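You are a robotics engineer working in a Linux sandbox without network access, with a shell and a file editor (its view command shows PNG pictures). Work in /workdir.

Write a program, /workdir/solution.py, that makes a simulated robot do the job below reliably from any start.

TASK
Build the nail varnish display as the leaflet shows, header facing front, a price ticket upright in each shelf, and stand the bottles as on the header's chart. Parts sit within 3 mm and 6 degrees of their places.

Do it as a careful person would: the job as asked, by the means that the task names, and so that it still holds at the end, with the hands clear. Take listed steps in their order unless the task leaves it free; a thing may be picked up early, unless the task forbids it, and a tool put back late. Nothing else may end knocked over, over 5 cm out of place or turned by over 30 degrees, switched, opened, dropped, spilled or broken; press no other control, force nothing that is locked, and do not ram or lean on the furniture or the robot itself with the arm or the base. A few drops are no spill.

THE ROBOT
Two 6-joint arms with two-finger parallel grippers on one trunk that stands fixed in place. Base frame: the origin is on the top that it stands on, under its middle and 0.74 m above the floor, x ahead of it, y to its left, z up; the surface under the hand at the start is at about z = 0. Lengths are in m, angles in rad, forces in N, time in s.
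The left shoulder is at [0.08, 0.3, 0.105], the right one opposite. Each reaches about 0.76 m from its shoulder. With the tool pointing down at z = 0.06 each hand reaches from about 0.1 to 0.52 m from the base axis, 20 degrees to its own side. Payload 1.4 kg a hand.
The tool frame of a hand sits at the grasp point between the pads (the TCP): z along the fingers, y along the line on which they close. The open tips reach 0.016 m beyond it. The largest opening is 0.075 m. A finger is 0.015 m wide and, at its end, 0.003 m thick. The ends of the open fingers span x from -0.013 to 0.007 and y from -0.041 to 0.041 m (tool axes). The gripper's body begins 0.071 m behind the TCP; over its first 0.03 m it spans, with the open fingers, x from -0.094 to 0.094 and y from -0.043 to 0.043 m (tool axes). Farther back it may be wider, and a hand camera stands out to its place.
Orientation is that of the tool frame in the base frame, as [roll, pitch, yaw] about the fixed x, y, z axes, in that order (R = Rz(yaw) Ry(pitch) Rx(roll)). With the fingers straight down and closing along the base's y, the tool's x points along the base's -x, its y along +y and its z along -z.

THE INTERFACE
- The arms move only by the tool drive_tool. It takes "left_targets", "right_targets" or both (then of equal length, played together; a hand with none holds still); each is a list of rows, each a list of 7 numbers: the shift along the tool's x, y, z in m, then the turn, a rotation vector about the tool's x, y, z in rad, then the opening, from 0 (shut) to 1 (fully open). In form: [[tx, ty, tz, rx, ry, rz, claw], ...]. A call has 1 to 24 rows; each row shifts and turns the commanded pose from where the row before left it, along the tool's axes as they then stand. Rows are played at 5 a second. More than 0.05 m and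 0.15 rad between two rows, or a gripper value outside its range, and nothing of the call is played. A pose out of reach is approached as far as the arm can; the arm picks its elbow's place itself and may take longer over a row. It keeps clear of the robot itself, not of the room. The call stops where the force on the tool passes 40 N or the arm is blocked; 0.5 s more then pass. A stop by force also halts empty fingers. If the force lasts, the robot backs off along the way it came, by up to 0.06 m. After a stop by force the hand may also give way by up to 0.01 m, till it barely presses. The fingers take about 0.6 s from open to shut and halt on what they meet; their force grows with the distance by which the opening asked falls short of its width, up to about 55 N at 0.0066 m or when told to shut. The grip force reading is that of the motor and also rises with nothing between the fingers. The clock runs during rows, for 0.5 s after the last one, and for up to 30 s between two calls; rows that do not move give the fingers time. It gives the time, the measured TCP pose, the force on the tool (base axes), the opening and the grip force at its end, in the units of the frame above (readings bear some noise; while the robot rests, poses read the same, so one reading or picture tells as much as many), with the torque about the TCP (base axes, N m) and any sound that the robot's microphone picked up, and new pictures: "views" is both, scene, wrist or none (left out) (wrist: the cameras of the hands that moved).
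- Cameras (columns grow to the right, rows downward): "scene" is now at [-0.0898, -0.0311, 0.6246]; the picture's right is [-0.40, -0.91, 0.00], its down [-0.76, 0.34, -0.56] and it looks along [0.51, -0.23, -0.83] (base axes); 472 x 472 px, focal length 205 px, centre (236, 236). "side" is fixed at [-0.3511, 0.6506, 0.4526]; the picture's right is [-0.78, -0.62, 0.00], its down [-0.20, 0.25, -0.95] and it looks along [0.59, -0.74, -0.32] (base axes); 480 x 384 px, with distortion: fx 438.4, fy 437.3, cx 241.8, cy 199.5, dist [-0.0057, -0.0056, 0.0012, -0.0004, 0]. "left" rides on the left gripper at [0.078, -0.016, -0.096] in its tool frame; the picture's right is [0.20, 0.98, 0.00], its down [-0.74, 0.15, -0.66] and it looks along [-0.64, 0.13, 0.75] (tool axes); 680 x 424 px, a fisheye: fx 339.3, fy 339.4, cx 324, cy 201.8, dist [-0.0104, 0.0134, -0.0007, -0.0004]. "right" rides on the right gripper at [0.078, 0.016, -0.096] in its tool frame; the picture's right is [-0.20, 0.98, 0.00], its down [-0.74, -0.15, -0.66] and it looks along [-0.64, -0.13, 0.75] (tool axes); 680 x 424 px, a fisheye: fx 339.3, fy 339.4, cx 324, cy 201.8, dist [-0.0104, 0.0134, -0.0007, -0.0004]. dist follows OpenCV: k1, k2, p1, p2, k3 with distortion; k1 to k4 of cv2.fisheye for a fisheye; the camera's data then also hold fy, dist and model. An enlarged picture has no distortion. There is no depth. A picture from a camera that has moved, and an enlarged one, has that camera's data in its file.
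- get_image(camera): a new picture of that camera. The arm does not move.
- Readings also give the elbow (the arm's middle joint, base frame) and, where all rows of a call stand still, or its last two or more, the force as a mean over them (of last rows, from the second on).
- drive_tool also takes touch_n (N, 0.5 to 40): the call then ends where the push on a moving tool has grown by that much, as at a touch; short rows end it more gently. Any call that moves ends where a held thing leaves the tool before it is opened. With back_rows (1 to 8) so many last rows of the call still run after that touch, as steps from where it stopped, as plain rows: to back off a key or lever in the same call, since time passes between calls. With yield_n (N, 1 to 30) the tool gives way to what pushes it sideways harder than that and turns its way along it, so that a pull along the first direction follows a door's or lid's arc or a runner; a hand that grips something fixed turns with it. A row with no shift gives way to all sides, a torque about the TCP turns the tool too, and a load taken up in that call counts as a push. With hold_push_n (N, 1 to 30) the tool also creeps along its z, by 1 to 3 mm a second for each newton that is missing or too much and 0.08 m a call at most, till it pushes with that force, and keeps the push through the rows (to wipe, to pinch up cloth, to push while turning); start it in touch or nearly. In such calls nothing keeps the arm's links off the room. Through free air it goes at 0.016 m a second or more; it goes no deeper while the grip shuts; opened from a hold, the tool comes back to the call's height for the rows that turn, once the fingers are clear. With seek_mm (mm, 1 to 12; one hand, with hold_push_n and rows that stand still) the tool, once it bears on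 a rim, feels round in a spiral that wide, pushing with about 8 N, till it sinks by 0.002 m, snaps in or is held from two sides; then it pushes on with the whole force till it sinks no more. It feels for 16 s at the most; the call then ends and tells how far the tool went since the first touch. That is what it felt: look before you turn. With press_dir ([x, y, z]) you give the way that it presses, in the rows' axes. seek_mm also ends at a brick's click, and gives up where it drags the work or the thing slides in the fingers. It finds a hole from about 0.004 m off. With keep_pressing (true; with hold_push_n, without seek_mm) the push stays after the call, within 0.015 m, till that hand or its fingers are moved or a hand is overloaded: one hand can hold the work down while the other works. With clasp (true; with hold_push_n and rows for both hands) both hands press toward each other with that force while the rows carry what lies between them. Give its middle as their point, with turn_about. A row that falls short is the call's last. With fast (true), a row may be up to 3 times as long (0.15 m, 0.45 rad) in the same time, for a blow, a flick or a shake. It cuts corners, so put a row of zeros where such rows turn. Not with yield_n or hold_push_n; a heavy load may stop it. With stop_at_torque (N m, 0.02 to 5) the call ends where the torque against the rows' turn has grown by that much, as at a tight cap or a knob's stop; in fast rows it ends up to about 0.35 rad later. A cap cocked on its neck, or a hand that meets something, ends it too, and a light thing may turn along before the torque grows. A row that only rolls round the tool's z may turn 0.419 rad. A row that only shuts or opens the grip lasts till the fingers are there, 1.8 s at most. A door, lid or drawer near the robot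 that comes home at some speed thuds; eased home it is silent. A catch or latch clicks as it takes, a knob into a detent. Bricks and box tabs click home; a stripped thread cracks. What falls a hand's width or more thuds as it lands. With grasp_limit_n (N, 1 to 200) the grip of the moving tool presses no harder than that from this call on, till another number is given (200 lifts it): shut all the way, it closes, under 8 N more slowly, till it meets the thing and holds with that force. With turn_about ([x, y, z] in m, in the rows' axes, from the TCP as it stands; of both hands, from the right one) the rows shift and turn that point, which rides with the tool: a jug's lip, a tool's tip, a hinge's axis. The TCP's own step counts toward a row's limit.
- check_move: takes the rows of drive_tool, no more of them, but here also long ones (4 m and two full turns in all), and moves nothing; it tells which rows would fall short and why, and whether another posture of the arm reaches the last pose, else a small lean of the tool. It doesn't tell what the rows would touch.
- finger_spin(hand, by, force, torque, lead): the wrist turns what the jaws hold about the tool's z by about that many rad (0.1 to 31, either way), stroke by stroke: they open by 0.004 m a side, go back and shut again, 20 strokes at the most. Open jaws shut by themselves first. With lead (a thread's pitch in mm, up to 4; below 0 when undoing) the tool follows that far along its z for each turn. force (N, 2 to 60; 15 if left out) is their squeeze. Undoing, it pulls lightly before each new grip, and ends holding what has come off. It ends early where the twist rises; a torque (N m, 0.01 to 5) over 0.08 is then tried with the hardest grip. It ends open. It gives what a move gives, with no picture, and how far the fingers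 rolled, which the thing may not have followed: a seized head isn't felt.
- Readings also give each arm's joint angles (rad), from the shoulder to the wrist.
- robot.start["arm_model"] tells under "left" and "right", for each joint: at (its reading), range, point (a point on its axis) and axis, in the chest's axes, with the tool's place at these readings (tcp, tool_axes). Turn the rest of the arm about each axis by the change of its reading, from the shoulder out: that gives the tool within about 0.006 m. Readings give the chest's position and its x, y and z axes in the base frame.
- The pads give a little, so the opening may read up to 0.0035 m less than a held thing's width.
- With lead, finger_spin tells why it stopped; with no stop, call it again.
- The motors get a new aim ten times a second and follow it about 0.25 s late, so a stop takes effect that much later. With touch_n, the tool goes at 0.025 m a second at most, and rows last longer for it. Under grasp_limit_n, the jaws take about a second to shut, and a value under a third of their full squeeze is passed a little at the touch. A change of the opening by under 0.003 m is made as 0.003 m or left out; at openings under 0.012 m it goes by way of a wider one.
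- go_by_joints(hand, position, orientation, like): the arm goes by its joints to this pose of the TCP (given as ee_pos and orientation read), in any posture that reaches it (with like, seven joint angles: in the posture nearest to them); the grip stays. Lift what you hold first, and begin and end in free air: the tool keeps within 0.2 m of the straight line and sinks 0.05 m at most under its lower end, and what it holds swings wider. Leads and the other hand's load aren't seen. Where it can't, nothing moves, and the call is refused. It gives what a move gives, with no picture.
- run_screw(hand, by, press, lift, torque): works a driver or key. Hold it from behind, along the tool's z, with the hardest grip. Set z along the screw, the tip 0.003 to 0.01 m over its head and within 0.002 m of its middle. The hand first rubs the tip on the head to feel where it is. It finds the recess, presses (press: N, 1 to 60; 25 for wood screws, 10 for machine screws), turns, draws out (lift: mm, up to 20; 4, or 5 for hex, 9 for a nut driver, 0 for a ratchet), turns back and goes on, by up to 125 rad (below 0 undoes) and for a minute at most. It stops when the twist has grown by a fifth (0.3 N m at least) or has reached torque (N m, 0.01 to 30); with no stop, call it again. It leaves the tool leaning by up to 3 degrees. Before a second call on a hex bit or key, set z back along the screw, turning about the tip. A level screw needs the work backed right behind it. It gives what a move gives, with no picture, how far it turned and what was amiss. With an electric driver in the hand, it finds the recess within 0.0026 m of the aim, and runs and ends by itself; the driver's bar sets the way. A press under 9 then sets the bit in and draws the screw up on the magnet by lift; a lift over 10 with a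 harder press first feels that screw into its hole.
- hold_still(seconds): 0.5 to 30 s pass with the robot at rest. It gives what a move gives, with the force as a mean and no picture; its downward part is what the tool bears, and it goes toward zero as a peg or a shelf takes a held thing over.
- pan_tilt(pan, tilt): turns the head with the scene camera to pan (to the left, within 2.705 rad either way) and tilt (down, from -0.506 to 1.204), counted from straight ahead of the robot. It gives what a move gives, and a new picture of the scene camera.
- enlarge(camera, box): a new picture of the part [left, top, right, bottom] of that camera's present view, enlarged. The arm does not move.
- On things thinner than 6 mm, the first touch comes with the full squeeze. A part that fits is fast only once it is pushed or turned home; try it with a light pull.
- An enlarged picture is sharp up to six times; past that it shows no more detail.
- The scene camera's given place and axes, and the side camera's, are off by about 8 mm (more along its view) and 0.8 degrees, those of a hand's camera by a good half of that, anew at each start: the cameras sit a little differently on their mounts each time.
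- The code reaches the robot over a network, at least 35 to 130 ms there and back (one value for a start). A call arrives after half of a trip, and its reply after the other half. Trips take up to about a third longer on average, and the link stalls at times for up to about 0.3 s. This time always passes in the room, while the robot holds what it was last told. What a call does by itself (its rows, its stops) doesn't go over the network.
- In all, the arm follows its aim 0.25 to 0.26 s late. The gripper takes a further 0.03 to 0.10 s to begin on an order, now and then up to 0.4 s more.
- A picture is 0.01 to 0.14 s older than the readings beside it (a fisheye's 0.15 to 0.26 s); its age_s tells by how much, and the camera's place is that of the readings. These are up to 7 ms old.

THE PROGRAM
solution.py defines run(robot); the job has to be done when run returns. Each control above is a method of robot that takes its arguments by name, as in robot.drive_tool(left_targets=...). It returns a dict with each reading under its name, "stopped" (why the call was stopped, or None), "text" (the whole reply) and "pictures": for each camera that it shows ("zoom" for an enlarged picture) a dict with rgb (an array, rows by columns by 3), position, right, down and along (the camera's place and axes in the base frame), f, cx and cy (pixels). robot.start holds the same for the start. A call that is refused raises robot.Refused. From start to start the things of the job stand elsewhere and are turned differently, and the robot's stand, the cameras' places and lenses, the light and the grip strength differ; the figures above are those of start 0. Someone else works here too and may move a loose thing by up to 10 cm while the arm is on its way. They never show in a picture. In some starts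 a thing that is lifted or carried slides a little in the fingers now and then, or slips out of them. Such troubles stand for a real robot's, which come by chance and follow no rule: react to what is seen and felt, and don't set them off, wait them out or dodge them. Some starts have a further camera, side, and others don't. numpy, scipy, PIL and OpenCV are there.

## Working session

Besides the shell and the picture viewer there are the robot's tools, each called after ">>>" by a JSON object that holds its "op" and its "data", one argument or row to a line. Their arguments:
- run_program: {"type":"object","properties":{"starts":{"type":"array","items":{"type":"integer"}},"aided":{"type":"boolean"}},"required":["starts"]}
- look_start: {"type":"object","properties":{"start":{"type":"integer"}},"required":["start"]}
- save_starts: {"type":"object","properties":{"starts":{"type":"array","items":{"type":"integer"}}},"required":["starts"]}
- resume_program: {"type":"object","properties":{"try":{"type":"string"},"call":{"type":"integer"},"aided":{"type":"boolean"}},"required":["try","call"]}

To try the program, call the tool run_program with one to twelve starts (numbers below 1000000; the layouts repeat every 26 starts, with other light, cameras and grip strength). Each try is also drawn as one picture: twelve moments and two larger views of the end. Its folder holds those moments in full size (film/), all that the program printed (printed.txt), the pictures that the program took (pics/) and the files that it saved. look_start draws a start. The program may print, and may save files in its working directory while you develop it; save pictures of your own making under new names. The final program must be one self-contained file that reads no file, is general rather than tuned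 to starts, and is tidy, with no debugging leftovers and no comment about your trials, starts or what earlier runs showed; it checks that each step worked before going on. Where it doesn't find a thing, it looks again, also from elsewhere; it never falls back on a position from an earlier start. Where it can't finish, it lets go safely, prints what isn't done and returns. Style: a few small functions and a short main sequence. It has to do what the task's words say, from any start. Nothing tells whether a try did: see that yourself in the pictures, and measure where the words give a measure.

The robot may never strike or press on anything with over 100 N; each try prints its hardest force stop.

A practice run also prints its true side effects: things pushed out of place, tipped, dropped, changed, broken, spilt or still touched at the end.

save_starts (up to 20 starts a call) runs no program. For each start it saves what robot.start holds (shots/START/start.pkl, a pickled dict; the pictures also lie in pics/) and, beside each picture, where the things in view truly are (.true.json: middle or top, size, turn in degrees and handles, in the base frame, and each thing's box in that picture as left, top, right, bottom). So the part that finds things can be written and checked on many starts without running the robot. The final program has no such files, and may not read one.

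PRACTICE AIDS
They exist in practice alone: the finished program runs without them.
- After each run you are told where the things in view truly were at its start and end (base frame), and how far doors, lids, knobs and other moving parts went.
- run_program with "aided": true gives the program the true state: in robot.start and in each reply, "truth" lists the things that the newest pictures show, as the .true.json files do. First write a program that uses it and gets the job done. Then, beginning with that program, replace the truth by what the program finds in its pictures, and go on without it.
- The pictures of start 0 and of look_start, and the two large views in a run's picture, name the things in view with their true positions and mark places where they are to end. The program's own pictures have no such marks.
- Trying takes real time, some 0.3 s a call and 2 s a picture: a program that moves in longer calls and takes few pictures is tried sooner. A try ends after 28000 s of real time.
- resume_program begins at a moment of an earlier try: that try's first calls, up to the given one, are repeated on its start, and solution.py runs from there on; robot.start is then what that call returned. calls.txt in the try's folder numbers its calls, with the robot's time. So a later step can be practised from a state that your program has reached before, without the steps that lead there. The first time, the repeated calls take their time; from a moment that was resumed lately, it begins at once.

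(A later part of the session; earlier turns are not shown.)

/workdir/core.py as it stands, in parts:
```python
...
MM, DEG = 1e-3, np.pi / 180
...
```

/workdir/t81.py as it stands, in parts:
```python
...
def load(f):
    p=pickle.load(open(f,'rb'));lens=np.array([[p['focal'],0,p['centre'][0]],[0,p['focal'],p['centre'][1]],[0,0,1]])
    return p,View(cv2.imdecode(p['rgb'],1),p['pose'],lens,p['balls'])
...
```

```bash
cd /workdir && cat src/7_skills.py src/8_job.py
```

```text
# ---------------------------------------------------------------- handling

HOSTS = {'shelf': 'side', 'header': 'side', 'ticket': 'shelf', 'bottle': 'shelf'}
GROPES = np.outer([0, 1, -1, 2, -2, 0], [4 * MM, 2.2 * MM])  # where the header is tried, along and across its slots
PRESSED = -3 * MM  # the level to which a part is pushed into its seat
WIGGLE = np.array([np.sqrt(np.sin(t)) * np.array([np.cos(4 * t), np.sin(4 * t), 0, 0, 0, np.sin(3 * t)])
                   for t in np.linspace(0, 3.14, 20)]) * np.repeat([5 * MM, DEG], 3)


def grab(world, move):
    """Looks at the thing from just before the grasp, and closes the fingers on it; gives the tool's pose there."""
    arm, thing = move.arm, move.thing
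    arm.grip(move.opening)
    travel(world, arm, approach(arm, thing.kind, move.start @ move.first_turn @ move.grasp))
    neighbours = [other for other in world.movable(thing) if distance(other.pose, thing.pose) < .1]
    thing.vagueness = np.inf
    thing.sure = world.look(arm, [thing] + neighbours)[1][thing].quality > GOOD_FIT
    if thing.kind == 'ticket':  # the fingers will undo its lean
        thing.pose = thing.pose @ frame(Z * 13 * MM, -X * offset(move.start, thing.pose)[3]) @ frame(-Z * 13 * MM)
    goal, change = thing.pose @ move.first_turn @ move.grasp, offset(move.start, thing.pose)
    moved = np.linalg.norm(change[:3]) > 10 * MM or np.linalg.norm(change[3:]) > 5 * DEG
    if not thing.sure or moved or arm.leeway(arm.solve(goal)) < 0:
        raise Trouble(f'the {thing.kind} is not where it was')
    arm.settle(arm.tool_at(approach(arm, thing.kind, backed(goal, -4 * MM))), 2.5 * MM)
    free_bias = arm.bias
    arm.settle(goal, 3.5 * MM)
    if thing.kind == 'header' and distance(arm.tool, goal) < 16 * MM:  # its face is wide enough for a grasp beside
        beside = frame(offset(goal, arm.tool)[:3] * [1, 0, 1])
        goal, move.grasp = goal @ beside, move.grasp @ beside
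    if distance(arm.tool, goal) < 5 * MM:
        arm.grip(0, 8 if thing.kind == 'ticket' and move.width > 10 * MM else 200)
    if not arm.holds(move.width) or arm.gap > move.width + 3 * MM:
        arm.bias, thing.sure = free_bias, False
        release(arm, move)
        raise Trouble(f'the fingers missed the {thing.kind}')
    return goal


def pick(world, move):
    """Takes a thing and lifts it clear of its holder."""
    arm, thing, goal = move.arm, move.thing, grab(world, move)
    world.holders, thing.racked, thing.seat = np.vstack([world.holders, thing.holder]), False, None
    arm.load, arm.hold, arm.pinch = thing, inv(move.grasp), (move.width, move.opening)
    arm.glide(arm.line(4 * MM, arm.tool_at(lifted(arm, thing.kind, thing.pose, goal))))
    sight(world, move)


def drag(world, move):
    """The base is too heavy to hang from one rail, so that rail is eased up and the base is drawn over the table."""
    arm, base = move.arm, world.base
    grab(world, move)
    tools = slide(base.pose, move.target) @ move.grasp
    try:
        arm.glide(arm.line(6 * MM, *raised(tools, 20 * MM), raised(tools[-1], 5 * MM)), 0)
    finally:
        world.shift_display(arm.tool @ inv(move.grasp))
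        arm.glide([arm.solve(base.pose @ move.grasp)] * 3, 0)
        release(arm, move)
    base.sure, world.site = False, None
    world.look(arm, [])


def follow(world, move, hosts=()):
    """Checks on the load, and looks at the hosts as well; gives the fits."""
    arm, thing = move.arm, move.thing
    fits = world.look(arm, hosts)[1]
    if thing.kind == 'header':  # the hand's camera sees it edge-on
        from_afar = world.glance(arm, hosts)[1]
        fits = from_afar if thing in from_afar and from_afar[thing].quality > GOOD_FIT else fits
    if fits[thing].quality < GOOD_FIT and not arm.holds(move.width):
        arm.load = None
        world.remove(thing)
        raise Trouble(f'the {thing.kind} has left the fingers')
    return fits


def sight(world, move):
    """Looks at the load and at the parts that form its seat; gives where the load has to go."""
    kind, number = move.thing.kind, move.seat
    if number is None:
        follow(world, move)
        return move.target
    hosts = [host for host in world.of(HOSTS.get(kind)) if host.seat is not None
             and (host.kind == 'side' or abs(SEATS['shelf'][host.seat][1, 3] - SEATS[kind][number][1, 3]) < 20 * MM)]
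    fits, seat = follow(world, move, hosts), world.seat(kind, number)
    if fits[world.base].quality < LOST_FIT and fits[world.base].seen > .2:
        world.base.sure = False
        raise Trouble('the display is not where it was')
    shifts = [offset(seat, host.pose @ inv(SEATS[host.kind][host.seat]) @ SEATS[kind][number])
              for host in hosts if fits[host].quality > GOOD_FIT and fits[host].seen > .15]
    return seat @ twist(np.mean(shifts or [np.zeros(6)], 0) * [1, 1, 1, 0, 0, 1])


def slanted(way):
    """A ticket goes in with the corner on one side ahead; it drops level when it is let go."""
    return frame(X * way * 21.6 * MM, Y * way * 8 * DEG) @ frame(-X * way * 22.6 * MM)


def lower(world, move, way, swing, scatter):
    """Feels the load down into its seat; gives how high it stays. If it is held up it is wiggled, or aimed anew."""
    def tool(level, wiggle=0):
        snug = X * way * 4 * MM * (top < rim)  # once its corner is in, a ticket is drawn against that end of the slot
        return target @ frame(Z * level + snug) @ twist(aside + wiggle) @ turn @ inv(arm.hold)

    def miss():
        return offset(target, arm.tool @ arm.hold @ inv(turn))

    arm, rim, target = move.arm, GRASPS[move.thing.kind].rim, sight(world, move)
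    top, lifting, aside, misses = rim + 4 * MM, True, np.zeros(6), np.zeros(2, int)
    while top > PRESSED and misses.max() < 5:
        turn = frame([*GROPES[misses, [0, 1]] * (move.thing.kind == 'header'), 0]) @ slanted(way) @ move.last_turn
        goal = max(min(top, rim) - 8 * MM, PRESSED)
        first = [top] if lifting else [min(top + MM, 5 * MM - miss()[2])] * abs(way)
        arm.glide(arm.line(2 * MM, *map(tool, first + [goal] * 3), swing=swing * int(top > rim)))
        landing, enough = miss(), max(goal, -MM) + 3.2 * MM
        if landing[2] > enough:
            target = sight(world, move)
            if not way or landing[2] < rim - 4 * MM:
                arm.glide(arm.solve(tool(landing[2], WIGGLE)) - 6 * MM * arm.give())
        top, lifting = goal, bool(min(landing[2], miss()[2]) > enough)
        if lifting:
            on_rim = int(landing[2] > rim - 8 * MM)
            top = max(landing[2], rim * on_rim) + 5 * MM
            misses[on_rim] += 1
            aside[:2] = np.clip(aside[:2] - landing[:2] / 2 + RANDOM.normal(0, scatter, 2), -3 * MM, 3 * MM)
    return miss()[2]


def astray(thing, target):
    """How far, at the most, the foot of a thing is from where it would be at the target."""
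    balls = SHAPES[thing.kind].balls
    foot = balls[balls[:, 2] < balls[:, 2].min() + MM, :3]
    return np.linalg.norm(apply(thing.pose, foot) - apply(target, foot), axis=1).max()


def place(world, move):
    """Brings the load to its target and lets go once it is seen to be in."""
    arm, thing, grasps = move.arm, move.thing, GRASPS[move.thing.kind]

    def tool(level, way):
        return target @ frame(Z * level - Y * grasps.shy) @ slanted(way) @ move.last_turn @ inv(arm.hold)

    def ease(way):
        joints = arm.solve(np.array([tool(0, way), tool(grasps.hover, way)]))
        return min(arm.leeway(joints).min() / 5, clearance(world, arm, joints, arm.gap, world.boxes(thing)).min())

    def room_to_swing(side):
        return clearance(world, arm, arm.aimed + side * SWING[0], arm.gap, world.boxes(thing), True)

    target, fitted = move.target, move.seat is not None or len(SHAPES[thing.kind].holder)
    way = max((-1, 1), key=ease) if thing.kind == 'ticket' else 0
    travel(world, arm, arm.solve(tool(grasps.hover, way)))
    swing = max((-1, 1), key=room_to_swing)
    for scatter in np.array([.35, .7, 1, 1.2]) * MM:
        target = sight(world, move)
        if arm.leeway(arm.solve(tool(grasps.hover, way))) < -.5 * DEG:
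            raise Trouble(f'the {thing.kind} has slid too far in the fingers')
        arm.settle(tool(grasps.hover, way), (1.5 if fitted else 3) * MM, swing)
        if lower(world, move, way, swing, scatter) < (4 if fitted else 8) * MM:
            target = sight(world, move)
            if astray(thing, target @ slanted(way) @ move.last_turn) < (5 if way else 7) * MM or not fitted:
                break
        arm.glide(arm.line(3 * MM, raised(arm.tool, 8 * MM), tool(grasps.hover, way)))
    else:
        raise Trouble(f'the {thing.kind} does not go in')
    arm.glide([arm.joints] * 2, 0)
    release(arm, move)
    thing.seat, thing.vagueness, thing.pose = move.seat, np.inf, thing.pose if move.seat is None else target
    fit = world.look(arm, [thing])[1][thing]
    thing.sure = fit.quality > LOST_FIT or fit.seen < .15


def release(arm, move):
    arm.load = None
    arm.grip(move.opening)
    arm.glide(arm.line(5 * MM, arm.tool_at(approach(arm, move.thing.kind, arm.tool))))


def let_go(arm):
    """Lowers a load that cannot be placed until it rests on something, and opens the fingers."""
    if arm.load:
        with suppress(Trouble):
            arm.play(arm.line(8 * MM, raised(arm.tool, -arm.load.pose[2, 3] - 20 * MM)), touch_n=12)
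        arm.load = None
        arm.grip(arm.pinch[1])


def next_try(world, move, home, tries):
    """For the load as it now lies in the fingers: a move to its target, or else back home, or else to a free spot."""
    movable = move.thing in world.movable()
    for target, seat in [(move.target, move.seat)] * (tries < 2) + [(home, None)] * (tries < 4 or not movable):
        retry = best_move(world, [move.thing], target if seat is None else world.seat(move.thing.kind, seat))
        retry.seat = seat
        if retry.cost < CLEARING:
            return retry
    return relay(world, move.thing) if movable else retry


def carry(world, move):
    """Makes a move, and sees to it that the hand ends empty."""
    arm, home, seat = move.arm, move.thing.levelled, move.seat
    for tries in range(7):
        try:
            if arm.load is None:
                pick(world, move)
            above = raised(move.target, GRASPS[move.thing.kind].hover) @ move.last_turn @ inv(arm.hold)
            if tries or arm.leeway(arm.solve(above)) < DEG:
                move = next_try(world, move, home, tries)
            place(world, move)
            break
        except Trouble:
            if arm.load is None:
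                raise
            follow(world, move)
    if arm.load or move.seat != seat:
        raise Trouble(f'the {move.thing.kind} has not reached its place')

# ---------------------------------------------------------------- the job

def fold(arm):
    """Lifts an arm from where it starts and folds it away."""
    start = arm.aimed
    lifted = start + np.array([0, -15, 10, 5, 0, 0]) * DEG
    corners = [start, lifted, np.r_[start[0], PARKED[1:]], PARKED]
    arm.glide(np.vstack([between(a, b, 22 * MM)[1:] for a, b in zip(corners, corners[1:])]), 0)


def calibrate(world, arm):
    """Has an arm look at the base from many sides. An arm that gets too few good views is not used."""
    visited, good = [PARKED], 0
    for reach in (.33, .33, .3, .25, .25, .3, .22, .22, .3, .36, .4, .44, .48, .5):
        joints, scores = viewpoints(world, arm, apply(world.base.pose, grid((-.06, .06), (-.06, .06), [.03])), reach)
        if len(joints) and good < 8:
            visited.append(joints[np.argmax(scores + .5 * np.linalg.norm(joints[:, None] - visited, axis=-1).min(1))])
            with suppress(Trouble):
                travel(world, arm, visited[-1])
                if world.base_has_gone():
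                    park(world)
                    world.survey()
                else:
                    good += world.look(arm)[1][world.base].quality > GOOD_FIT
            arm.calibrated = good > 3


def inspect(world, points, subject=None):
    """Looks at the points from the best place that a hand can get to, if there is any."""
    views = [(score - .6 * reach, arm, joints) for arm in world.ready_arms for reach in (.22, .3, .42)
             for joints, score in zip(*viewpoints(world, arm, points, reach, subject))]
    for _, arm, joints in sorted(views, key=lambda view: -view[0])[:45:15]:
        with suppress(Trouble):
            travel(world, arm, joints)
            return world.look(arm)[0]


def search(world, unsearched):
    """Looks at the likeliest of the places that the scene camera left open; gives those that remain."""
    fellows = boxes_of_all(thing for thing in world.things if thing.kind in world.missing() and thing.seat is None)
    promise = 1 / (.03 + box_distance(unsearched, fellows if len(fellows) else world.boxes()))
    near = np.linalg.norm(unsearched[:, None] - unsearched, axis=-1) < .07
    patch = near[np.argmax(np.sqrt(near.sum(1)) * promise)]
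    view = inspect(world, unsearched[patch] + Z * .01)
    seen = patch & view.sees(unsearched + Z * .01, world.boxes()) if view else patch
    return unsearched[~(seen if seen.sum() > 3 else patch)]


def confirm(world, thing):
    """Looks at a doubtful find, or at the header's chart. What three looks do not confirm is forgotten."""
    if thing.sure and thing.kind == 'header':
        inspect(world, apply(thing.pose, CHART - Y * 2 * MM))
    else:
        inspect(world, apply(thing.pose, SHAPES[thing.kind].balls[:, :3]), thing)
    thing.inspections = 0 if thing.sure else thing.inspections + 1
    if thing.inspections > 2 and thing is not world.base:
        world.remove(thing)


def take_stock(world):
    """Looks round until every part is known, and has been seen from two sides."""
    unsearched = []
    for _ in range(25):
        if world.doubtful():
            confirm(world, world.doubtful()[0])
        elif world.missing():
            unsearched = search(world, unsearched if len(unsearched) else world.room.hiding_places(world.boxes()))
    world.align_scene()
    world.map_room()


def park(world):
    for arm in world.arms:
        if abs(arm.aimed - PARKED).max() > 3 * DEG:
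            travel(world, arm, PARKED)


def refresh(world):
    """Looks the table over anew if anything has gone from where it was."""
    if world.missing() or not all(thing.sure for thing in world.things if thing.seat is None):
        park(world)
        world.survey()
        world.base.sure = True
    if world.missing() or world.doubtful():
        take_stock(world)
    if world.missing() or world.doubtful():
        world.setbacks += 2
        raise Trouble('not found: ' + ', '.join(world.missing() + [thing.kind for thing in world.doubtful()]))


def persist(world, step, *details):
    """Repeats a step until it tells that there is nothing left to do, and bears a few setbacks."""
    world.setbacks = 0
    for _ in range(20):
        try:
            refresh(world)
            if step(world, *details):
                return
        except Trouble:
            world.setbacks += 1
            if world.setbacks > 8 or any(arm.load for arm in world.arms):
                raise
    raise Trouble('no headway')


def set_up_base(world):
    """Draws the base to where the arms can build on it, and makes room round it."""
    if world.site is None:
        world.site = choose_site(world)
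    if distance(world.base.pose, world.site) > 5 * MM or abs(offset(world.base.pose, world.site)[5]) > 3 * DEG:
        move = next_move(world, [world.base], world.site)
        return (drag if move.thing is world.base else carry)(world, move)
    for thing in hemmed_in(world):
        return carry(world, unblocked(world, relay(world, thing)))
    return True


def fill_seat(world, kind, number):
    thing = world.seated(kind, number)
    if thing and astray(thing, world.seat(kind, number)) < 6 * MM:
        return True
    if thing:
        thing.seat = None
    if (kind, number) == STEPS[0] and distance(world.site, world.base.pose) > 20 * MM:  # the bare base has been shifted
        world.site = None
        return persist(world, set_up_base)
    world.site = world.base.pose
    things = [thing] if thing else [world.bottle_seats()[number]] if kind == 'bottle' else world.loose(kind)
    carry(world, next_move(world, things, world.seat(kind, number), number))
    if kind == 'ticket' and (ticket := world.seated(kind, number)):  # only its face shows whether it is level
        inspect(world, apply(ticket.pose, SHAPES[kind].balls[:, :3]), ticket)


def get_ready(world):
    """Folds the arms away, surveys the table, calibrates the arms on the base, and finds the other parts."""
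    for arm in world.arms:
        fold(arm)
    world.survey()
    for pan in (-.2, -.6, .2):
        if not world.of('base'):
            world.robot.pan_tilt(pan=pan, tilt=1.)
            world.survey()
    if not world.of('base'):
        raise Trouble('not found: base')
    for arm in world.arms[::-1]:
        calibrate(world, arm)
        world.map_room()
    take_stock(world)


def review(world):
    """Looks the display over with the hands clear. A part that is plainly not in its seat does not count as done."""
    park(world)
    view = world.close_up(world.things)[0]
    for thing, fit in world.observe(view, [thing for thing in world.things if thing.seat is not None]).items():
        if fit.plain and fit.quality < LOST_FIT:
            world.remove(thing)


def withdraw(world):
    """Empties the hands and folds the arms away, as far as that can be done safely."""
    for arm in world.arms:
        with suppress(Trouble, world.robot.Refused):
            let_go(arm)
    with suppress(Trouble, world.robot.Refused):
        if world.room:
            park(world)


def run(robot):
    world = World(robot)
    try:
        get_ready(world)
        persist(world, set_up_base)
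        for kind, number in STEPS:
            persist(world, fill_seat, kind, number)
        review(world)
    except Exception as trouble:
        print('Stopped:', trouble)
    withdraw(world)
    if world.empty_seats():
        print('Not done:', ', '.join(f'{kind} {number + 1}' for kind, number in world.empty_seats()))
```

```bash
cd /workdir && cat > t82.py <<'E'
from dbg import *
A=pickle.load(open('pics/tl.pkl','rb'))
print(len(A))
for tilt in (0,6):
    for lo,hi in ((0,.25),(.25,.5),(.5,.75),(.75,1.01)):
        S=[a for a in A if a[0][2]==tilt and a[1][0]>.5 and a[1][2]>.4 and lo<=a[1][4]<hi and a[1][3]<220 and max(a[2])>.5]
        if not S: continue
        l=np.array([a[3][3]/DEG*(-np.sign(a[0][3]) if tilt else 1) for a in S]);k=np.array([np.argmax(a[2]) for a in S]);want=np.array([1 if not tilt else (2 if a[0][3]<0 else 0) for a in S])
        print(tilt,lo,len(S),'lean pct',np.round(np.percentile(l,[5,25,50,75,95]),1),'class ok',round((k==want).mean(),2),'sd',np.round(np.median([a[4] for a in S]),2))
print(np.round(np.percentile([a[0][3] for a in A if a[0][2]==6],[0,5,25,50,75,95,100]),2))
print(np.round(np.percentile([a[0][3] for a in A if a[0][2]==0],[0,5,25,50,75,95,100]),2))
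E
python3 t82.py
```

```text
700
0 0 9 lean pct [-0.8 -0.6 -0.4 -0.1  0.1] class ok 1.0 sd 1.27
0 0.25 23 lean pct [-0.8 -0.6 -0.3  0.   0.5] class ok 1.0 sd 1.52
0 0.5 35 lean pct [-0.5 -0.2  0.2  0.5  1.2] class ok 0.94 sd 2.04
0 0.75 37 lean pct [-2.4  0.1  1.1  3.6  5.2] class ok 0.51 sd 2.75
6 0 12 lean pct [-6.4 -5.9  5.5  6.   6.3] class ok 0.58 sd 1.15
6 0.25 9 lean pct [5.6 5.7 6.1 6.3 6.5] class ok 1.0 sd 1.37
6 0.5 41 lean pct [-0.   5.5  6.   6.3  7.1] class ok 0.9 sd 2.04
6 0.75 72 lean pct [-5.4  2.9  5.8  7.3  8.3] class ok 0.67 sd 2.96
[-2.56 -1.59 -0.48  0.54  2.    2.58  2.99]
[-1.91 -0.83 -0.38  0.5   1.32  1.59  2.48]
```

```bash
cd /workdir && cat src/6_planner.py
```

```text
# ---------------------------------------------------------------- paths

LEVERS = np.array([.4, .4, .3, .2, .15, .1])  # about how far each joint moves the hand, in m per rad


def clearance(world, arm, joints, gap, boxes, laden=False):
    """The least free space round the arm for each set of joints."""
    centres, radii = arm.balls(joints, gap, laden)
    inner, outer = centres[..., :INNER_BALLS - 5, :], centres[..., INNER_BALLS:, :]
    apart = ((outer ** 2).sum(-1)[..., None] + (inner ** 2).sum(-1)[..., None, :]
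             - 2 * outer @ np.swapaxes(inner, -1, -2))
    own = ((np.sqrt(np.maximum(apart, 0)) - radii[:INNER_BALLS - 5]).min(-1) - radii[INNER_BALLS:]).min(-1) - 5 * MM
    centres, radii = centres[..., STAND_BALLS:, :], radii[STAND_BALLS:]
    free = np.minimum(world.room.clearance(arm, centres), centres[..., 2])
    low = centres[..., 2] - radii < (boxes[:, 2] + (abs(boxes[:, 12:]) * boxes[:, 3:6]).sum(1)).max(initial=0) + 50 * MM
    free[low] = np.minimum(free[low], box_distance(centres[low], boxes))
    return np.minimum((free - radii).min(-1), 4 * np.minimum(2 * own, arm.guard_room(joints)))


def travel_length(a, b):
    return np.linalg.norm((b - a) * LEVERS, axis=-1)


def between(a, b, step):
    return np.linspace(a, b, int(travel_length(a, b) / step) + 2)


def step_out(arm, joints, aim, room):
    """Of some steps from these joints, one that gains free space and, after that, leads toward the aim."""
    tool, size = arm.tool_at(joints), RANDOM.uniform(.02, .12)
    steps = np.vstack([arm.solve(np.array([raised(tool, size), backed(tool, size)])),
                       joints + size * unit(RANDOM.normal([0, -.5, 0, 0, 0, 0], 1, (14, 6))) / LEVERS])
    gains = np.minimum(room(steps), .06) - .15 * travel_length(steps, aim) - (arm.leeway(steps) < DEG)
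    return steps[np.argmax(gains + RANDOM.normal(0, 4 * MM, len(steps)))]


def way_out(arm, joints, room):
    """Joints a little above or behind these, where a straight way leads to more free space."""
    tool, sizes = arm.tool_at(joints), np.linspace(0, .05, 6)[:, None]
    tools = np.concatenate([raised(tool, sizes), backed(tool, sizes)])
    ways = np.linspace(joints, np.vstack([joints, arm.solve_leaning(tools, tools[:, :3, 3], 12 * DEG)]), 9)
    rooms = room(ways)
    passable = ((rooms.min(0) > min(rooms[0, 0] - 2 * MM, 10 * MM))
                & (arm.leeway(ways).min(0) >= min(DEG, arm.leeway(joints)) - 1e-6))
    return ways[-1, np.argmax(np.minimum(rooms[-1], 30 * MM) - travel_length(joints, ways[-1]) / 10 + passable)]


def route(world, arm, goal):
    """Corners of a way through joint space that keeps its distance from everything, as far as its ends allow."""
    def room(joints):
        return clearance(world, arm, joints, max(arm.gap, arm.opening), boxes, True)

    def joined(a, b):
        path = between(a, b, .5 * margin)
        needed = np.minimum(margin, (spare + travel_length(path[:, None], ends) * margin / .12).min(1))
        return ((arm.leeway(path) > min(0, arm.leeway(ends).min() - DEG)).all()
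                and all((room(path[k::4]) > needed[k::4]).all() for k in (1, 3, 0, 2) if k < len(path)))

    def shortened(chain):
        cut = next(k for k in range(len(chain) - 1, 0, -1) if k == 1 or joined(chain[0], chain[k]))
        return chain[:1] + (shortened(chain[cut:]) if cut < len(chain) - 1 else chain[-1:])

    boxes = world.boxes(arm.load)
    ends = np.array([way_out(arm, end, room) for end in (arm.aimed, goal)])
    spare = room(ends) - 2 * MM
    for margin in np.array([25, 18, 12, 8, 5]) * MM * (1 if arm.calibrated else 2.5):
        trees = [[[end]] for end in ends]  # chains of corners, grown from both ends
        for turn in range(100):
            own, other = trees[turn % 2], trees[1 - turn % 2]
            chain = own[int(len(own) * np.sqrt(RANDOM.random()))]
            if turn:
                chain = chain + [step_out(arm, chain[-1], other[-1][-1], room)]
                if not joined(*chain[-2:]):
                    continue
                own.append(chain)
            for link in sorted(other, key=lambda link: travel_length(link[-1], chain[-1]))[:2] + other[-1:]:
                if joined(chain[-1], link[-1]):
                    return [arm.aimed, *shortened((chain + link[::-1])[::-1 if turn % 2 else 1]), goal]
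    raise Trouble(f'no free way for the {arm.name} arm')


def travel(world, arm, goal):
    """Takes the arm to these joints: briskly in the open, slowly and without friction where it is tight."""
    for other in world.arms:
        if other is not arm and goal is not PARKED and abs(other.aimed - PARKED).max() > 12 * DEG:
            travel(world, other, PARKED)
    corners = route(world, arm, goal)
    path = np.vstack([between(a, b, 4 * MM)[:-1] for a, b in zip(corners, corners[1:])] + [goal])
    room = clearance(world, arm, path, max(arm.gap, arm.opening), world.boxes(arm.load), True)
    room = ndimage.minimum_filter1d(room, 9)
    tools = arm.tool_at(path)
    steps = abs(np.array([offset(a, b) for a, b in zip(tools, tools[1:])]))
    pace = np.clip(room[1:] / (50 * MM), .12, 1)
    rows = np.maximum(np.linalg.norm(steps[:, :3], axis=1) / .04, np.linalg.norm(steps[:, 3:], axis=1) / .125) / pace
    rows = np.r_[0, np.cumsum(np.maximum(rows, abs(np.diff(path, axis=0)).max(1) / .15))]
    picks = np.interp(np.linspace(0, rows[-1], int(rows[-1]) + 2)[1:], rows, np.arange(len(path)))
    arm.glide(np.array([np.interp(picks, np.arange(len(path)), joint) for joint in path.T]).T,
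              1. * (room[picks.astype(int)] < 18 * MM))


def viewpoints(world, arm, points, reach, subject=None):
    """Joints from which the hand's camera looks at the points from about that far, and how good each view is."""
    count, boxes = 4000, world.boxes(arm.load)
    angles = [RANDOM.uniform(*limits, count) * DEG for limits in ((-180, 180), (-20, 70), (-45, 45))]
    tools = pointing(np.zeros(3), *angles)
    sight = RANDOM.normal([-.42, 0, .9], [.06, .12, 0], (count, 3)) * reach * RANDOM.uniform(.85, 1.25, (count, 1))
    tools[:, :3, 3] = points.mean(0) - (tools[:, :3, :3] @ (LENS + sight)[..., None])[..., 0]
    joints, eyes = arm.solve(tools), (tools @ np.r_[LENS, 1])[:, :3]
    steep = unit(eyes - points.mean(0))[:, 2]
    chosen = np.flatnonzero((arm.leeway(joints) > 8 * DEG) & (steep > .42) & (tools[:, 2, 3] > .1))[:400]
    room = clearance(world, arm, joints[chosen], arm.gap, boxes, True)
    chosen = chosen[room > (30 if arm.calibrated else 65) * MM][:80]
    centres, radii = arm.balls(joints[chosen], arm.gap)
    boxes, scores = world.boxes(arm.load, subject), .3 * steep[chosen]
    for k, eye in enumerate(eyes[chosen]):
        hidden = behind_boxes(eye, points, boxes, 0) | behind_balls(eye, points, np.c_[centres[k], radii], 5 * MM)
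        scores[k] -= hidden.mean()
        scores[k] += min(.5, breadth(eye, subject.kind, subject.pose)) if subject else 0
    return joints[chosen], scores - .3 * abs(travel_length(joints[chosen], arm.joints) - .15)


# ---------------------------------------------------------------- grasps

CLEARING = 10  # the cost of putting a thing aside; a comfortable move costs about 1
EASY_SITE = 22
SWEEP = 22 * MM  # the room that the base needs beside its way
HARDEST_STEPS = [('header', 0), ('ticket', 0), ('side', 0), ('side', 1), ('bottle', 0), ('bottle', 2),
                 ('ticket', 2), ('shelf', 2), ('shelf', 0), ('bottle', 6), ('bottle', 8)]


def pinches(pads, headings, tilts, width, slack, cost=0):
    """Rows of pad point, heading, tilt, the part's width there, the fingers' opening and a cost."""
    return [(*np.multiply(pad, MM), heading * DEG, tilt * DEG, width * MM, (width + 2 * slack) * MM, cost)
            for pad in pads for heading in headings for tilt in tilts]


class Grasps:
    """The ways to hold a kind of part, and the turns that it may take at either end of a move.

    The part meets its seat's rim at the height rim and is clear of it at hover; it comes down from shy in front of it.
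    The hand comes and goes over the length back.
    """

    def __init__(self, kind, rows, rim, hover, back, shy=0, leans=(0,), play=0, yaws=(0,)):
        rows, shape = np.array(rows), SHAPES[kind]
        tools = backed(pointing(rows[:, :3], rows[:, 3], rows[:, 4]), 8 * MM)
        hand = np.vstack([hand_balls(1), hand_balls(-1)])
        fingers = apply(backed(tools, back * MM), FINGER_BALLS[:, :3])
        fits = ((box_distance(apply(tools, hand[:, :3]), shape.boxes) > hand[:, 3] + 2 * MM).all(1)
                & (box_distance(fingers, shape.boxes) > FINGER_BALLS[:, 3] + 4 * MM).all(1))
        middle = np.average(shape.boxes[:, :2], 0, shape.boxes[:, 3:6].prod(1))
        costs = rows[:, 7] + np.linalg.norm(rows[:, :2] - middle, axis=1) / .08 + .3 * rows[:, 4] ** 2
        self.tools, self.widths, self.openings, self.costs = tools[fits], rows[fits, 5], rows[fits, 6], costs[fits]
        self.leans, self.yaws = grid(leans, yaws).T[..., None] * DEG
        self.play = play * DEG
        self.rim, self.hover, self.back, self.shy = np.array([rim, hover, back, shy]) * MM

    def turns(self, placing):
        """The part's turns for each grasp. It leans about its foot when placed, and about the pads when taken."""
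        pivots = Z * (self.tools @ [0, 0, 8 * MM, 1])[:, 2:3] * (not placing)
        return frame(turn=Z * self.yaws[:, None]) @ frame(pivots, X * self.leans[:, None]) @ frame(-pivots)

    def open_to(self, arm):
        """For an arm with a load, only the grasp that it has."""
        grasps = copy.copy(self)
        if arm.load:
            held = (inv(arm.hold), *arm.pinch, 0)
            grasps.tools, grasps.widths, grasps.openings, grasps.costs = (np.array([value]) for value in held)
        return grasps


GRASPS = {
    'base': Grasps('base', pinches(grid((-70, 70), (-25, 0, 25), [17]), (90, -90), (0, 15, 30), 14.4, 10), 0, 12, 35),
    'side': Grasps('side', pinches([(0, -5, 36), (0, 22, 56), (0, 45, 64)], (90, -90), range(-20, 70, 10), 5, 10),
                   18, 30, 45),
    'shelf': Grasps('shelf', pinches(grid((-40, -20, 0, 20, 40), [0], [12]), (0, 180), (-10, 0, 10), 43, 7)
                    + pinches(grid((-60, -40, -20, 0, 20, 40, 60), [0], [15]), (0, 180), (-25, 20, 30, 40), 43, 7, .1)
                    + pinches([(0, 6, 19)], (90, -90), (15, 25, 35, 42), 58, 7, 2), 11, 23, 28, 8, (-12, -6, 0, 6, 12)),
    'header': Grasps('header', pinches(grid((-68, -45, -22, 0, 22, 45, 68), [0], (45, 70, 95, 115)), (0, 180),
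                                       range(-30, 110, 10), 3, 10), 20, 38, 56, 0, (-6, -3, 0, 3, 6), 3),
    'ticket': Grasps('ticket', pinches(grid((-10, 0, 10), [0], [26]), (0, 180), range(-30, 60, 15), 2, 8.5)
                     + pinches([(0, 0, 26)], (90, -90), (0, 15, 30, 42), 50, 6, 3), 10, 22, 28, 0,
                     (-9, -4, 0, 4, 9), 9, (0, 180)),
    'bottle': Grasps('bottle', pinches([(0, 0, 52)], [0], (-15, 0, 15, 25, 35, 42, 48), 14.4, 8)
                     + pinches([(0, 0, 58)], [0], (-43, -36, -28, 55, 62), 14.4, 8, 1)
                     + pinches([(1, 0, 53)], [0], (-54, -50, -45), 14.4, 8, 2)
                     + pinches([(0, 0, 26)], [0], (-39, -32), 24, 6, 8), 10, 22, 32, 0,
                     (-15, 0, 15), 0, range(0, 360, 15))}


def approach(arm, kind, tools):
    """Joints before a grasp."""
    tools = backed(tools, GRASPS[kind].back)
    return arm.solve_leaning(tools, (tools @ [0, 0, 16 * MM, 1])[..., :3], 16 * DEG)


def lifted(arm, kind, poses, tools):
    """Joints with the part just picked up. It may lean as it rises, and it draws back from the arm's stand."""
    out = (poses - arm.stand)[..., :3, 3] * [1, 1, 0]
    shift = unit(out) * np.clip(.115 - np.linalg.norm(out, axis=-1, keepdims=True), 0, 14 * MM)
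    shift += Z * (GRASPS[kind].hover if len(SHAPES[kind].holder) else 12 * MM)
    return arm.solve_leaning(frame(shift) @ tools, poses[..., :3, 3] + shift, 10 * DEG)


def stations(arm, kind, poses, tools, placing):
    """Joints at a grasp, before it, and with the part above its place."""
    above = arm.solve(raised(tools, GRASPS[kind].hover)) if placing else lifted(arm, kind, poses, tools)
    return np.stack([arm.solve(tools), approach(arm, kind, tools), above])


def options(world, arm, kind, pose, placing, fixed, movable=NO_BOXES, wanted=True):
    """For each grasp of a part at this pose, its lowest cost and the turn of the part for that."""
    grasps, caution = GRASPS[kind].open_to(arm), 1 / (1 + world.setbacks)
    turns = grasps.turns(placing)
    tools = pose @ turns @ grasps.tools
    able = (arm.leeway(arm.solve(tools)) > 2 * DEG * caution) & wanted & ~(placing & (abs(grasps.leans) > grasps.play))
    costs = np.full(able.shape, np.inf)
    if able.any():
        joints = stations(arm, kind, pose, tools[able], placing)
        gaps = np.broadcast_to(grasps.openings, able.shape)[able]
        leeway, room = arm.leeway(joints).min(0), clearance(world, arm, joints, gaps, fixed).min(0)
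        spare = clearance(world, arm, joints, gaps, movable).min(0) if len(movable) else room
        unhindered = spare > np.minimum(room, 3 * MM) - 1e-6
        tight = np.where(unhindered, 3 * MM / np.maximum(np.minimum(room, spare), MM), CLEARING)
        possible = (room > 1.5 * MM * caution) & (leeway > 2 * DEG * caution)
        costs[able] = np.where(possible, tight + 3 * DEG / leeway, np.inf)
    costs += (grasps.leans / (6 * DEG)) ** 2 + grasps.costs / 2
    return costs.min(0), turns[costs.argmin(0), np.arange(costs.shape[1])]


def covered(kind, poses, things, margin):
    """Those of the things that a part at these poses would come too close to."""
    balls = SHAPES[kind].balls
    centres = apply(poses, balls[:, :3])
    return [thing for thing in things if (box_distance(centres, thing.boxes) < balls[:, 3] + margin).any()]


def slide(start, target):
    """Poses of the base as it is drawn over the table to the target, and turned toward the end of the way."""
    shares = np.linspace(0, 1, 13)[:, None]
    places = start[:3, 3] + np.minimum(1, 1.4 * shares) * (target - start)[:3, 3]
    return frame(places, Z * (yaw_of(start) + shares ** 1.6 * offset(start, target)[5]))


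class Move:
    """One arm's way to take a thing from a start to a target with one grasp; the cost is infinite if there is none."""

    def __init__(self, world, arm, thing, start, target):
        self.arm, self.thing, self.start, self.target, self.seat = arm, thing, start, target, None
        movable, grasps = world.movable(thing), GRASPS[thing.kind].open_to(arm)
        boxes = world.boxes(thing, *movable), boxes_of_all(movable)
        costs, ends = options(world, arm, thing.kind, target, True, *boxes)
        wanted = costs < np.inf
        picking, starts = (0, ends) if arm.load else options(world, arm, thing.kind, start, False, *boxes, wanted)
        costs += picking + RANDOM.uniform(0, .4 * min(world.setbacks, 5), len(costs))
        for pose in slide(start, target)[2:-1:2] if thing is world.base else []:
            costs += options(world, arm, 'base', pose, True, boxes[0], NO_BOXES, costs < np.inf)[0] / 5
        best = costs.argmin()
        self.cost = costs[best] + .5 * (abs(arm.aimed - PARKED).max() < 12 * DEG)
        self.grasp, self.opening, self.width = grasps.tools[best], grasps.openings[best], grasps.widths[best]
        self.first_turn, self.last_turn = starts[best], ends[best]

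    def blockers(self, world):
        """The things to put aside first."""
        kind, movable = self.thing.kind, world.movable(self.thing)
        ends = np.array([self.start @ self.first_turn, self.target @ self.last_turn])
        way = slide(self.start, self.target) if kind == 'base' else ends
        centres, radii = self.arm.balls(stations(self.arm, kind, way, way @ self.grasp, False), self.opening)
        return (covered(kind, way[1:], movable, (SWEEP if kind == 'base' else 10 * MM))
                + [thing for thing in movable if (box_distance(centres, thing.boxes) < radii + 1.5 * MM).any()])


def best_move(world, things, target, start=None):
    arms = [arm for arm in world.arms if arm.load] or world.ready_arms
    moves = [Move(world, arm, thing, thing.pose if start is None else start, target)
             for arm in arms for thing in things]
    return min(moves, key=lambda move: move.cost)


def floor_room(world, kind, poses, boxes):
    """How far a part at each of these poses is from the boxes and from the room."""
    balls = SHAPES[kind].balls[::len(SHAPES[kind].balls) // 100 + 1]
    centres = apply(poses, balls[:, :3])
    rooms = [box_distance(centres, boxes)] + [world.room.clearance(arm, centres) for arm in world.arms]
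    return (np.min(rooms, 0) - balls[:, 3]).min(1)


def free_spots(world, kind, boxes, margin, count):
    """Random poses on the table that keep this far from the boxes and from the room."""
    places = RANDOM.uniform((.12, -.5, 0), (.5, .45, 0), (count, 3))
    poses = frame(places, Z * RANDOM.uniform(-np.pi, np.pi, (count, 1)))
    return poses[floor_room(world, kind, poses, boxes) > margin]


def relay(world, thing, target=None):
    """The best move to a free spot of the table from which the thing can go on to the target, or to a seat."""
    plate, target = SHAPES['base'].boxes[:1], world.site @ SEATS[thing.kind][1] if target is None else target
    boxes = np.vstack([world.boxes(thing), *(placed(plate, pose) for pose in slide(world.base.pose, world.site))])
    spots, found = [free_spots(world, thing.kind, boxes, margin, 800)[:100] for margin in (40 * MM, SWEEP + 3 * MM)], []
    for spot in np.vstack(spots):
        if distance(spot, thing.pose) > .06 or abs(offset(spot, thing.pose)[5]) > .5 and thing.kind != 'bottle':
            move = best_move(world, [thing], spot)
            if move.cost < np.inf:
                found.append((move.cost + min(best_move(world, [thing], target, spot).cost, 3 * CLEARING), move))
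        if sum(cost < 1.5 * CLEARING for cost, _ in found) > 5:
            break
    if not found:
        raise Trouble(f'no way to move the {thing.kind}')
    return min(found, key=lambda pair: pair[0])[1]


def unblocked(world, move):
    """This move, or one that takes something out of its way."""
    for _ in range(3):
        for blocker in move.blockers(world)[:1]:
            move = relay(world, blocker)
    return move


def next_move(world, things, target, seat=None):
    """The move of one of the things to the target, or else a move that prepares it."""
    move = best_move(world, things, target)
    move.seat = seat
    if move.cost == np.inf and things[0] not in world.movable():
        raise Trouble(f'the {things[0].kind} cannot be brought to its place')
    return unblocked(world, move if move.cost < np.inf else relay(world, things[RANDOM.integers(len(things))], target))


def obstacles(world, site, kind, number):
    """What cannot be put aside when this step is due, if the display is built at this site."""
    before = STEPS[:STEPS.index((kind, number))]
    gone = [thing for other in {'base', kind, *dict(before)} for thing in world.of(other)]
    built = [placed(SHAPES[other].boxes, site @ SEATS[other][n]) for other, n in before]
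    return np.vstack([world.boxes(*gone, *world.movable()), placed(SHAPES['base'].boxes, site), *built])


def pick_costs(world, thing, fixed, wanted=(True, True)):
    """The cost of taking a thing, for each arm and grasp."""
    return np.array([options(world, arm, thing.kind, thing.pose, False, fixed, NO_BOXES, some)[0]
                     for arm, some in zip(world.ready_arms, wanted)])


def hemmed_in(world):
    """The loose things that will be much harder to take once the display stands beside them."""
    now = world.boxes(*world.movable())
    return [thing for thing in world.movable() if pick_costs(world, thing, now).min() + 3
            < pick_costs(world, thing, obstacles(world, world.site, thing.kind, 2)).min()]


def site_cost(world, site, picking, limit):
    """How awkward the job would be with the base at this site; the counting ends at the limit."""
    total = 0
    for kind, number in HARDEST_STEPS:
        fixed, seat = obstacles(world, site, kind, number), site @ SEATS[kind][number]
        placing = np.array([options(world, arm, kind, seat, True, fixed)[0] for arm in world.ready_arms])
        if kind in ('shelf', 'bottle'):
            costs = [min((picking[thing] + placing).min(), min(picking[thing].min(), 2) + placing.min() + 2)
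                     for thing in world.loose(kind)]
        else:
            costs = [(pick_costs(world, thing, fixed, picking[thing] + placing < np.inf) + placing).min()
                     for thing in world.loose(kind)]
            costs += 2 * np.maximum(np.array(costs) - 2.5, 0)  # these parts cannot be put aside for a better grasp
        total += min(np.mean(costs), 5 * CLEARING)
        if total > limit:
            break
    return total


def choose_site(world):
    """Where to build: where the base stands, unless the arms can work much better where it can be drawn to."""
    base, movable = world.base, world.movable()
    picking = {thing: pick_costs(world, thing, world.boxes(thing, *movable)) for thing in world.things}
    best, lowest = base.pose, site_cost(world, base.pose, picking, np.inf)
    fixed, efforts = world.boxes(base, *movable), []
    for site in free_spots(world, 'base', fixed, SWEEP, 6000) if lowest > EASY_SITE else []:
        way = slide(base.pose, site)
        room = floor_room(world, 'base', way, fixed)
        if (room > np.minimum(SWEEP, room[0] + np.arange(-1, 12) * 2 * MM)).all():
            clearing, turn = len(covered('base', way, movable, SWEEP)), abs(offset(base.pose, site)[5])
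            efforts.append((4 + 2 * clearing + 15 * distance(site, base.pose) + turn, site))
    for effort, site in sorted(efforts, key=lambda pair: pair[0])[:500]:
        cost = effort + site_cost(world, site, picking, lowest - effort)
        if cost < lowest and best_move(world, [base], site).cost < np.inf:
            best, lowest = site, cost
    return best
```

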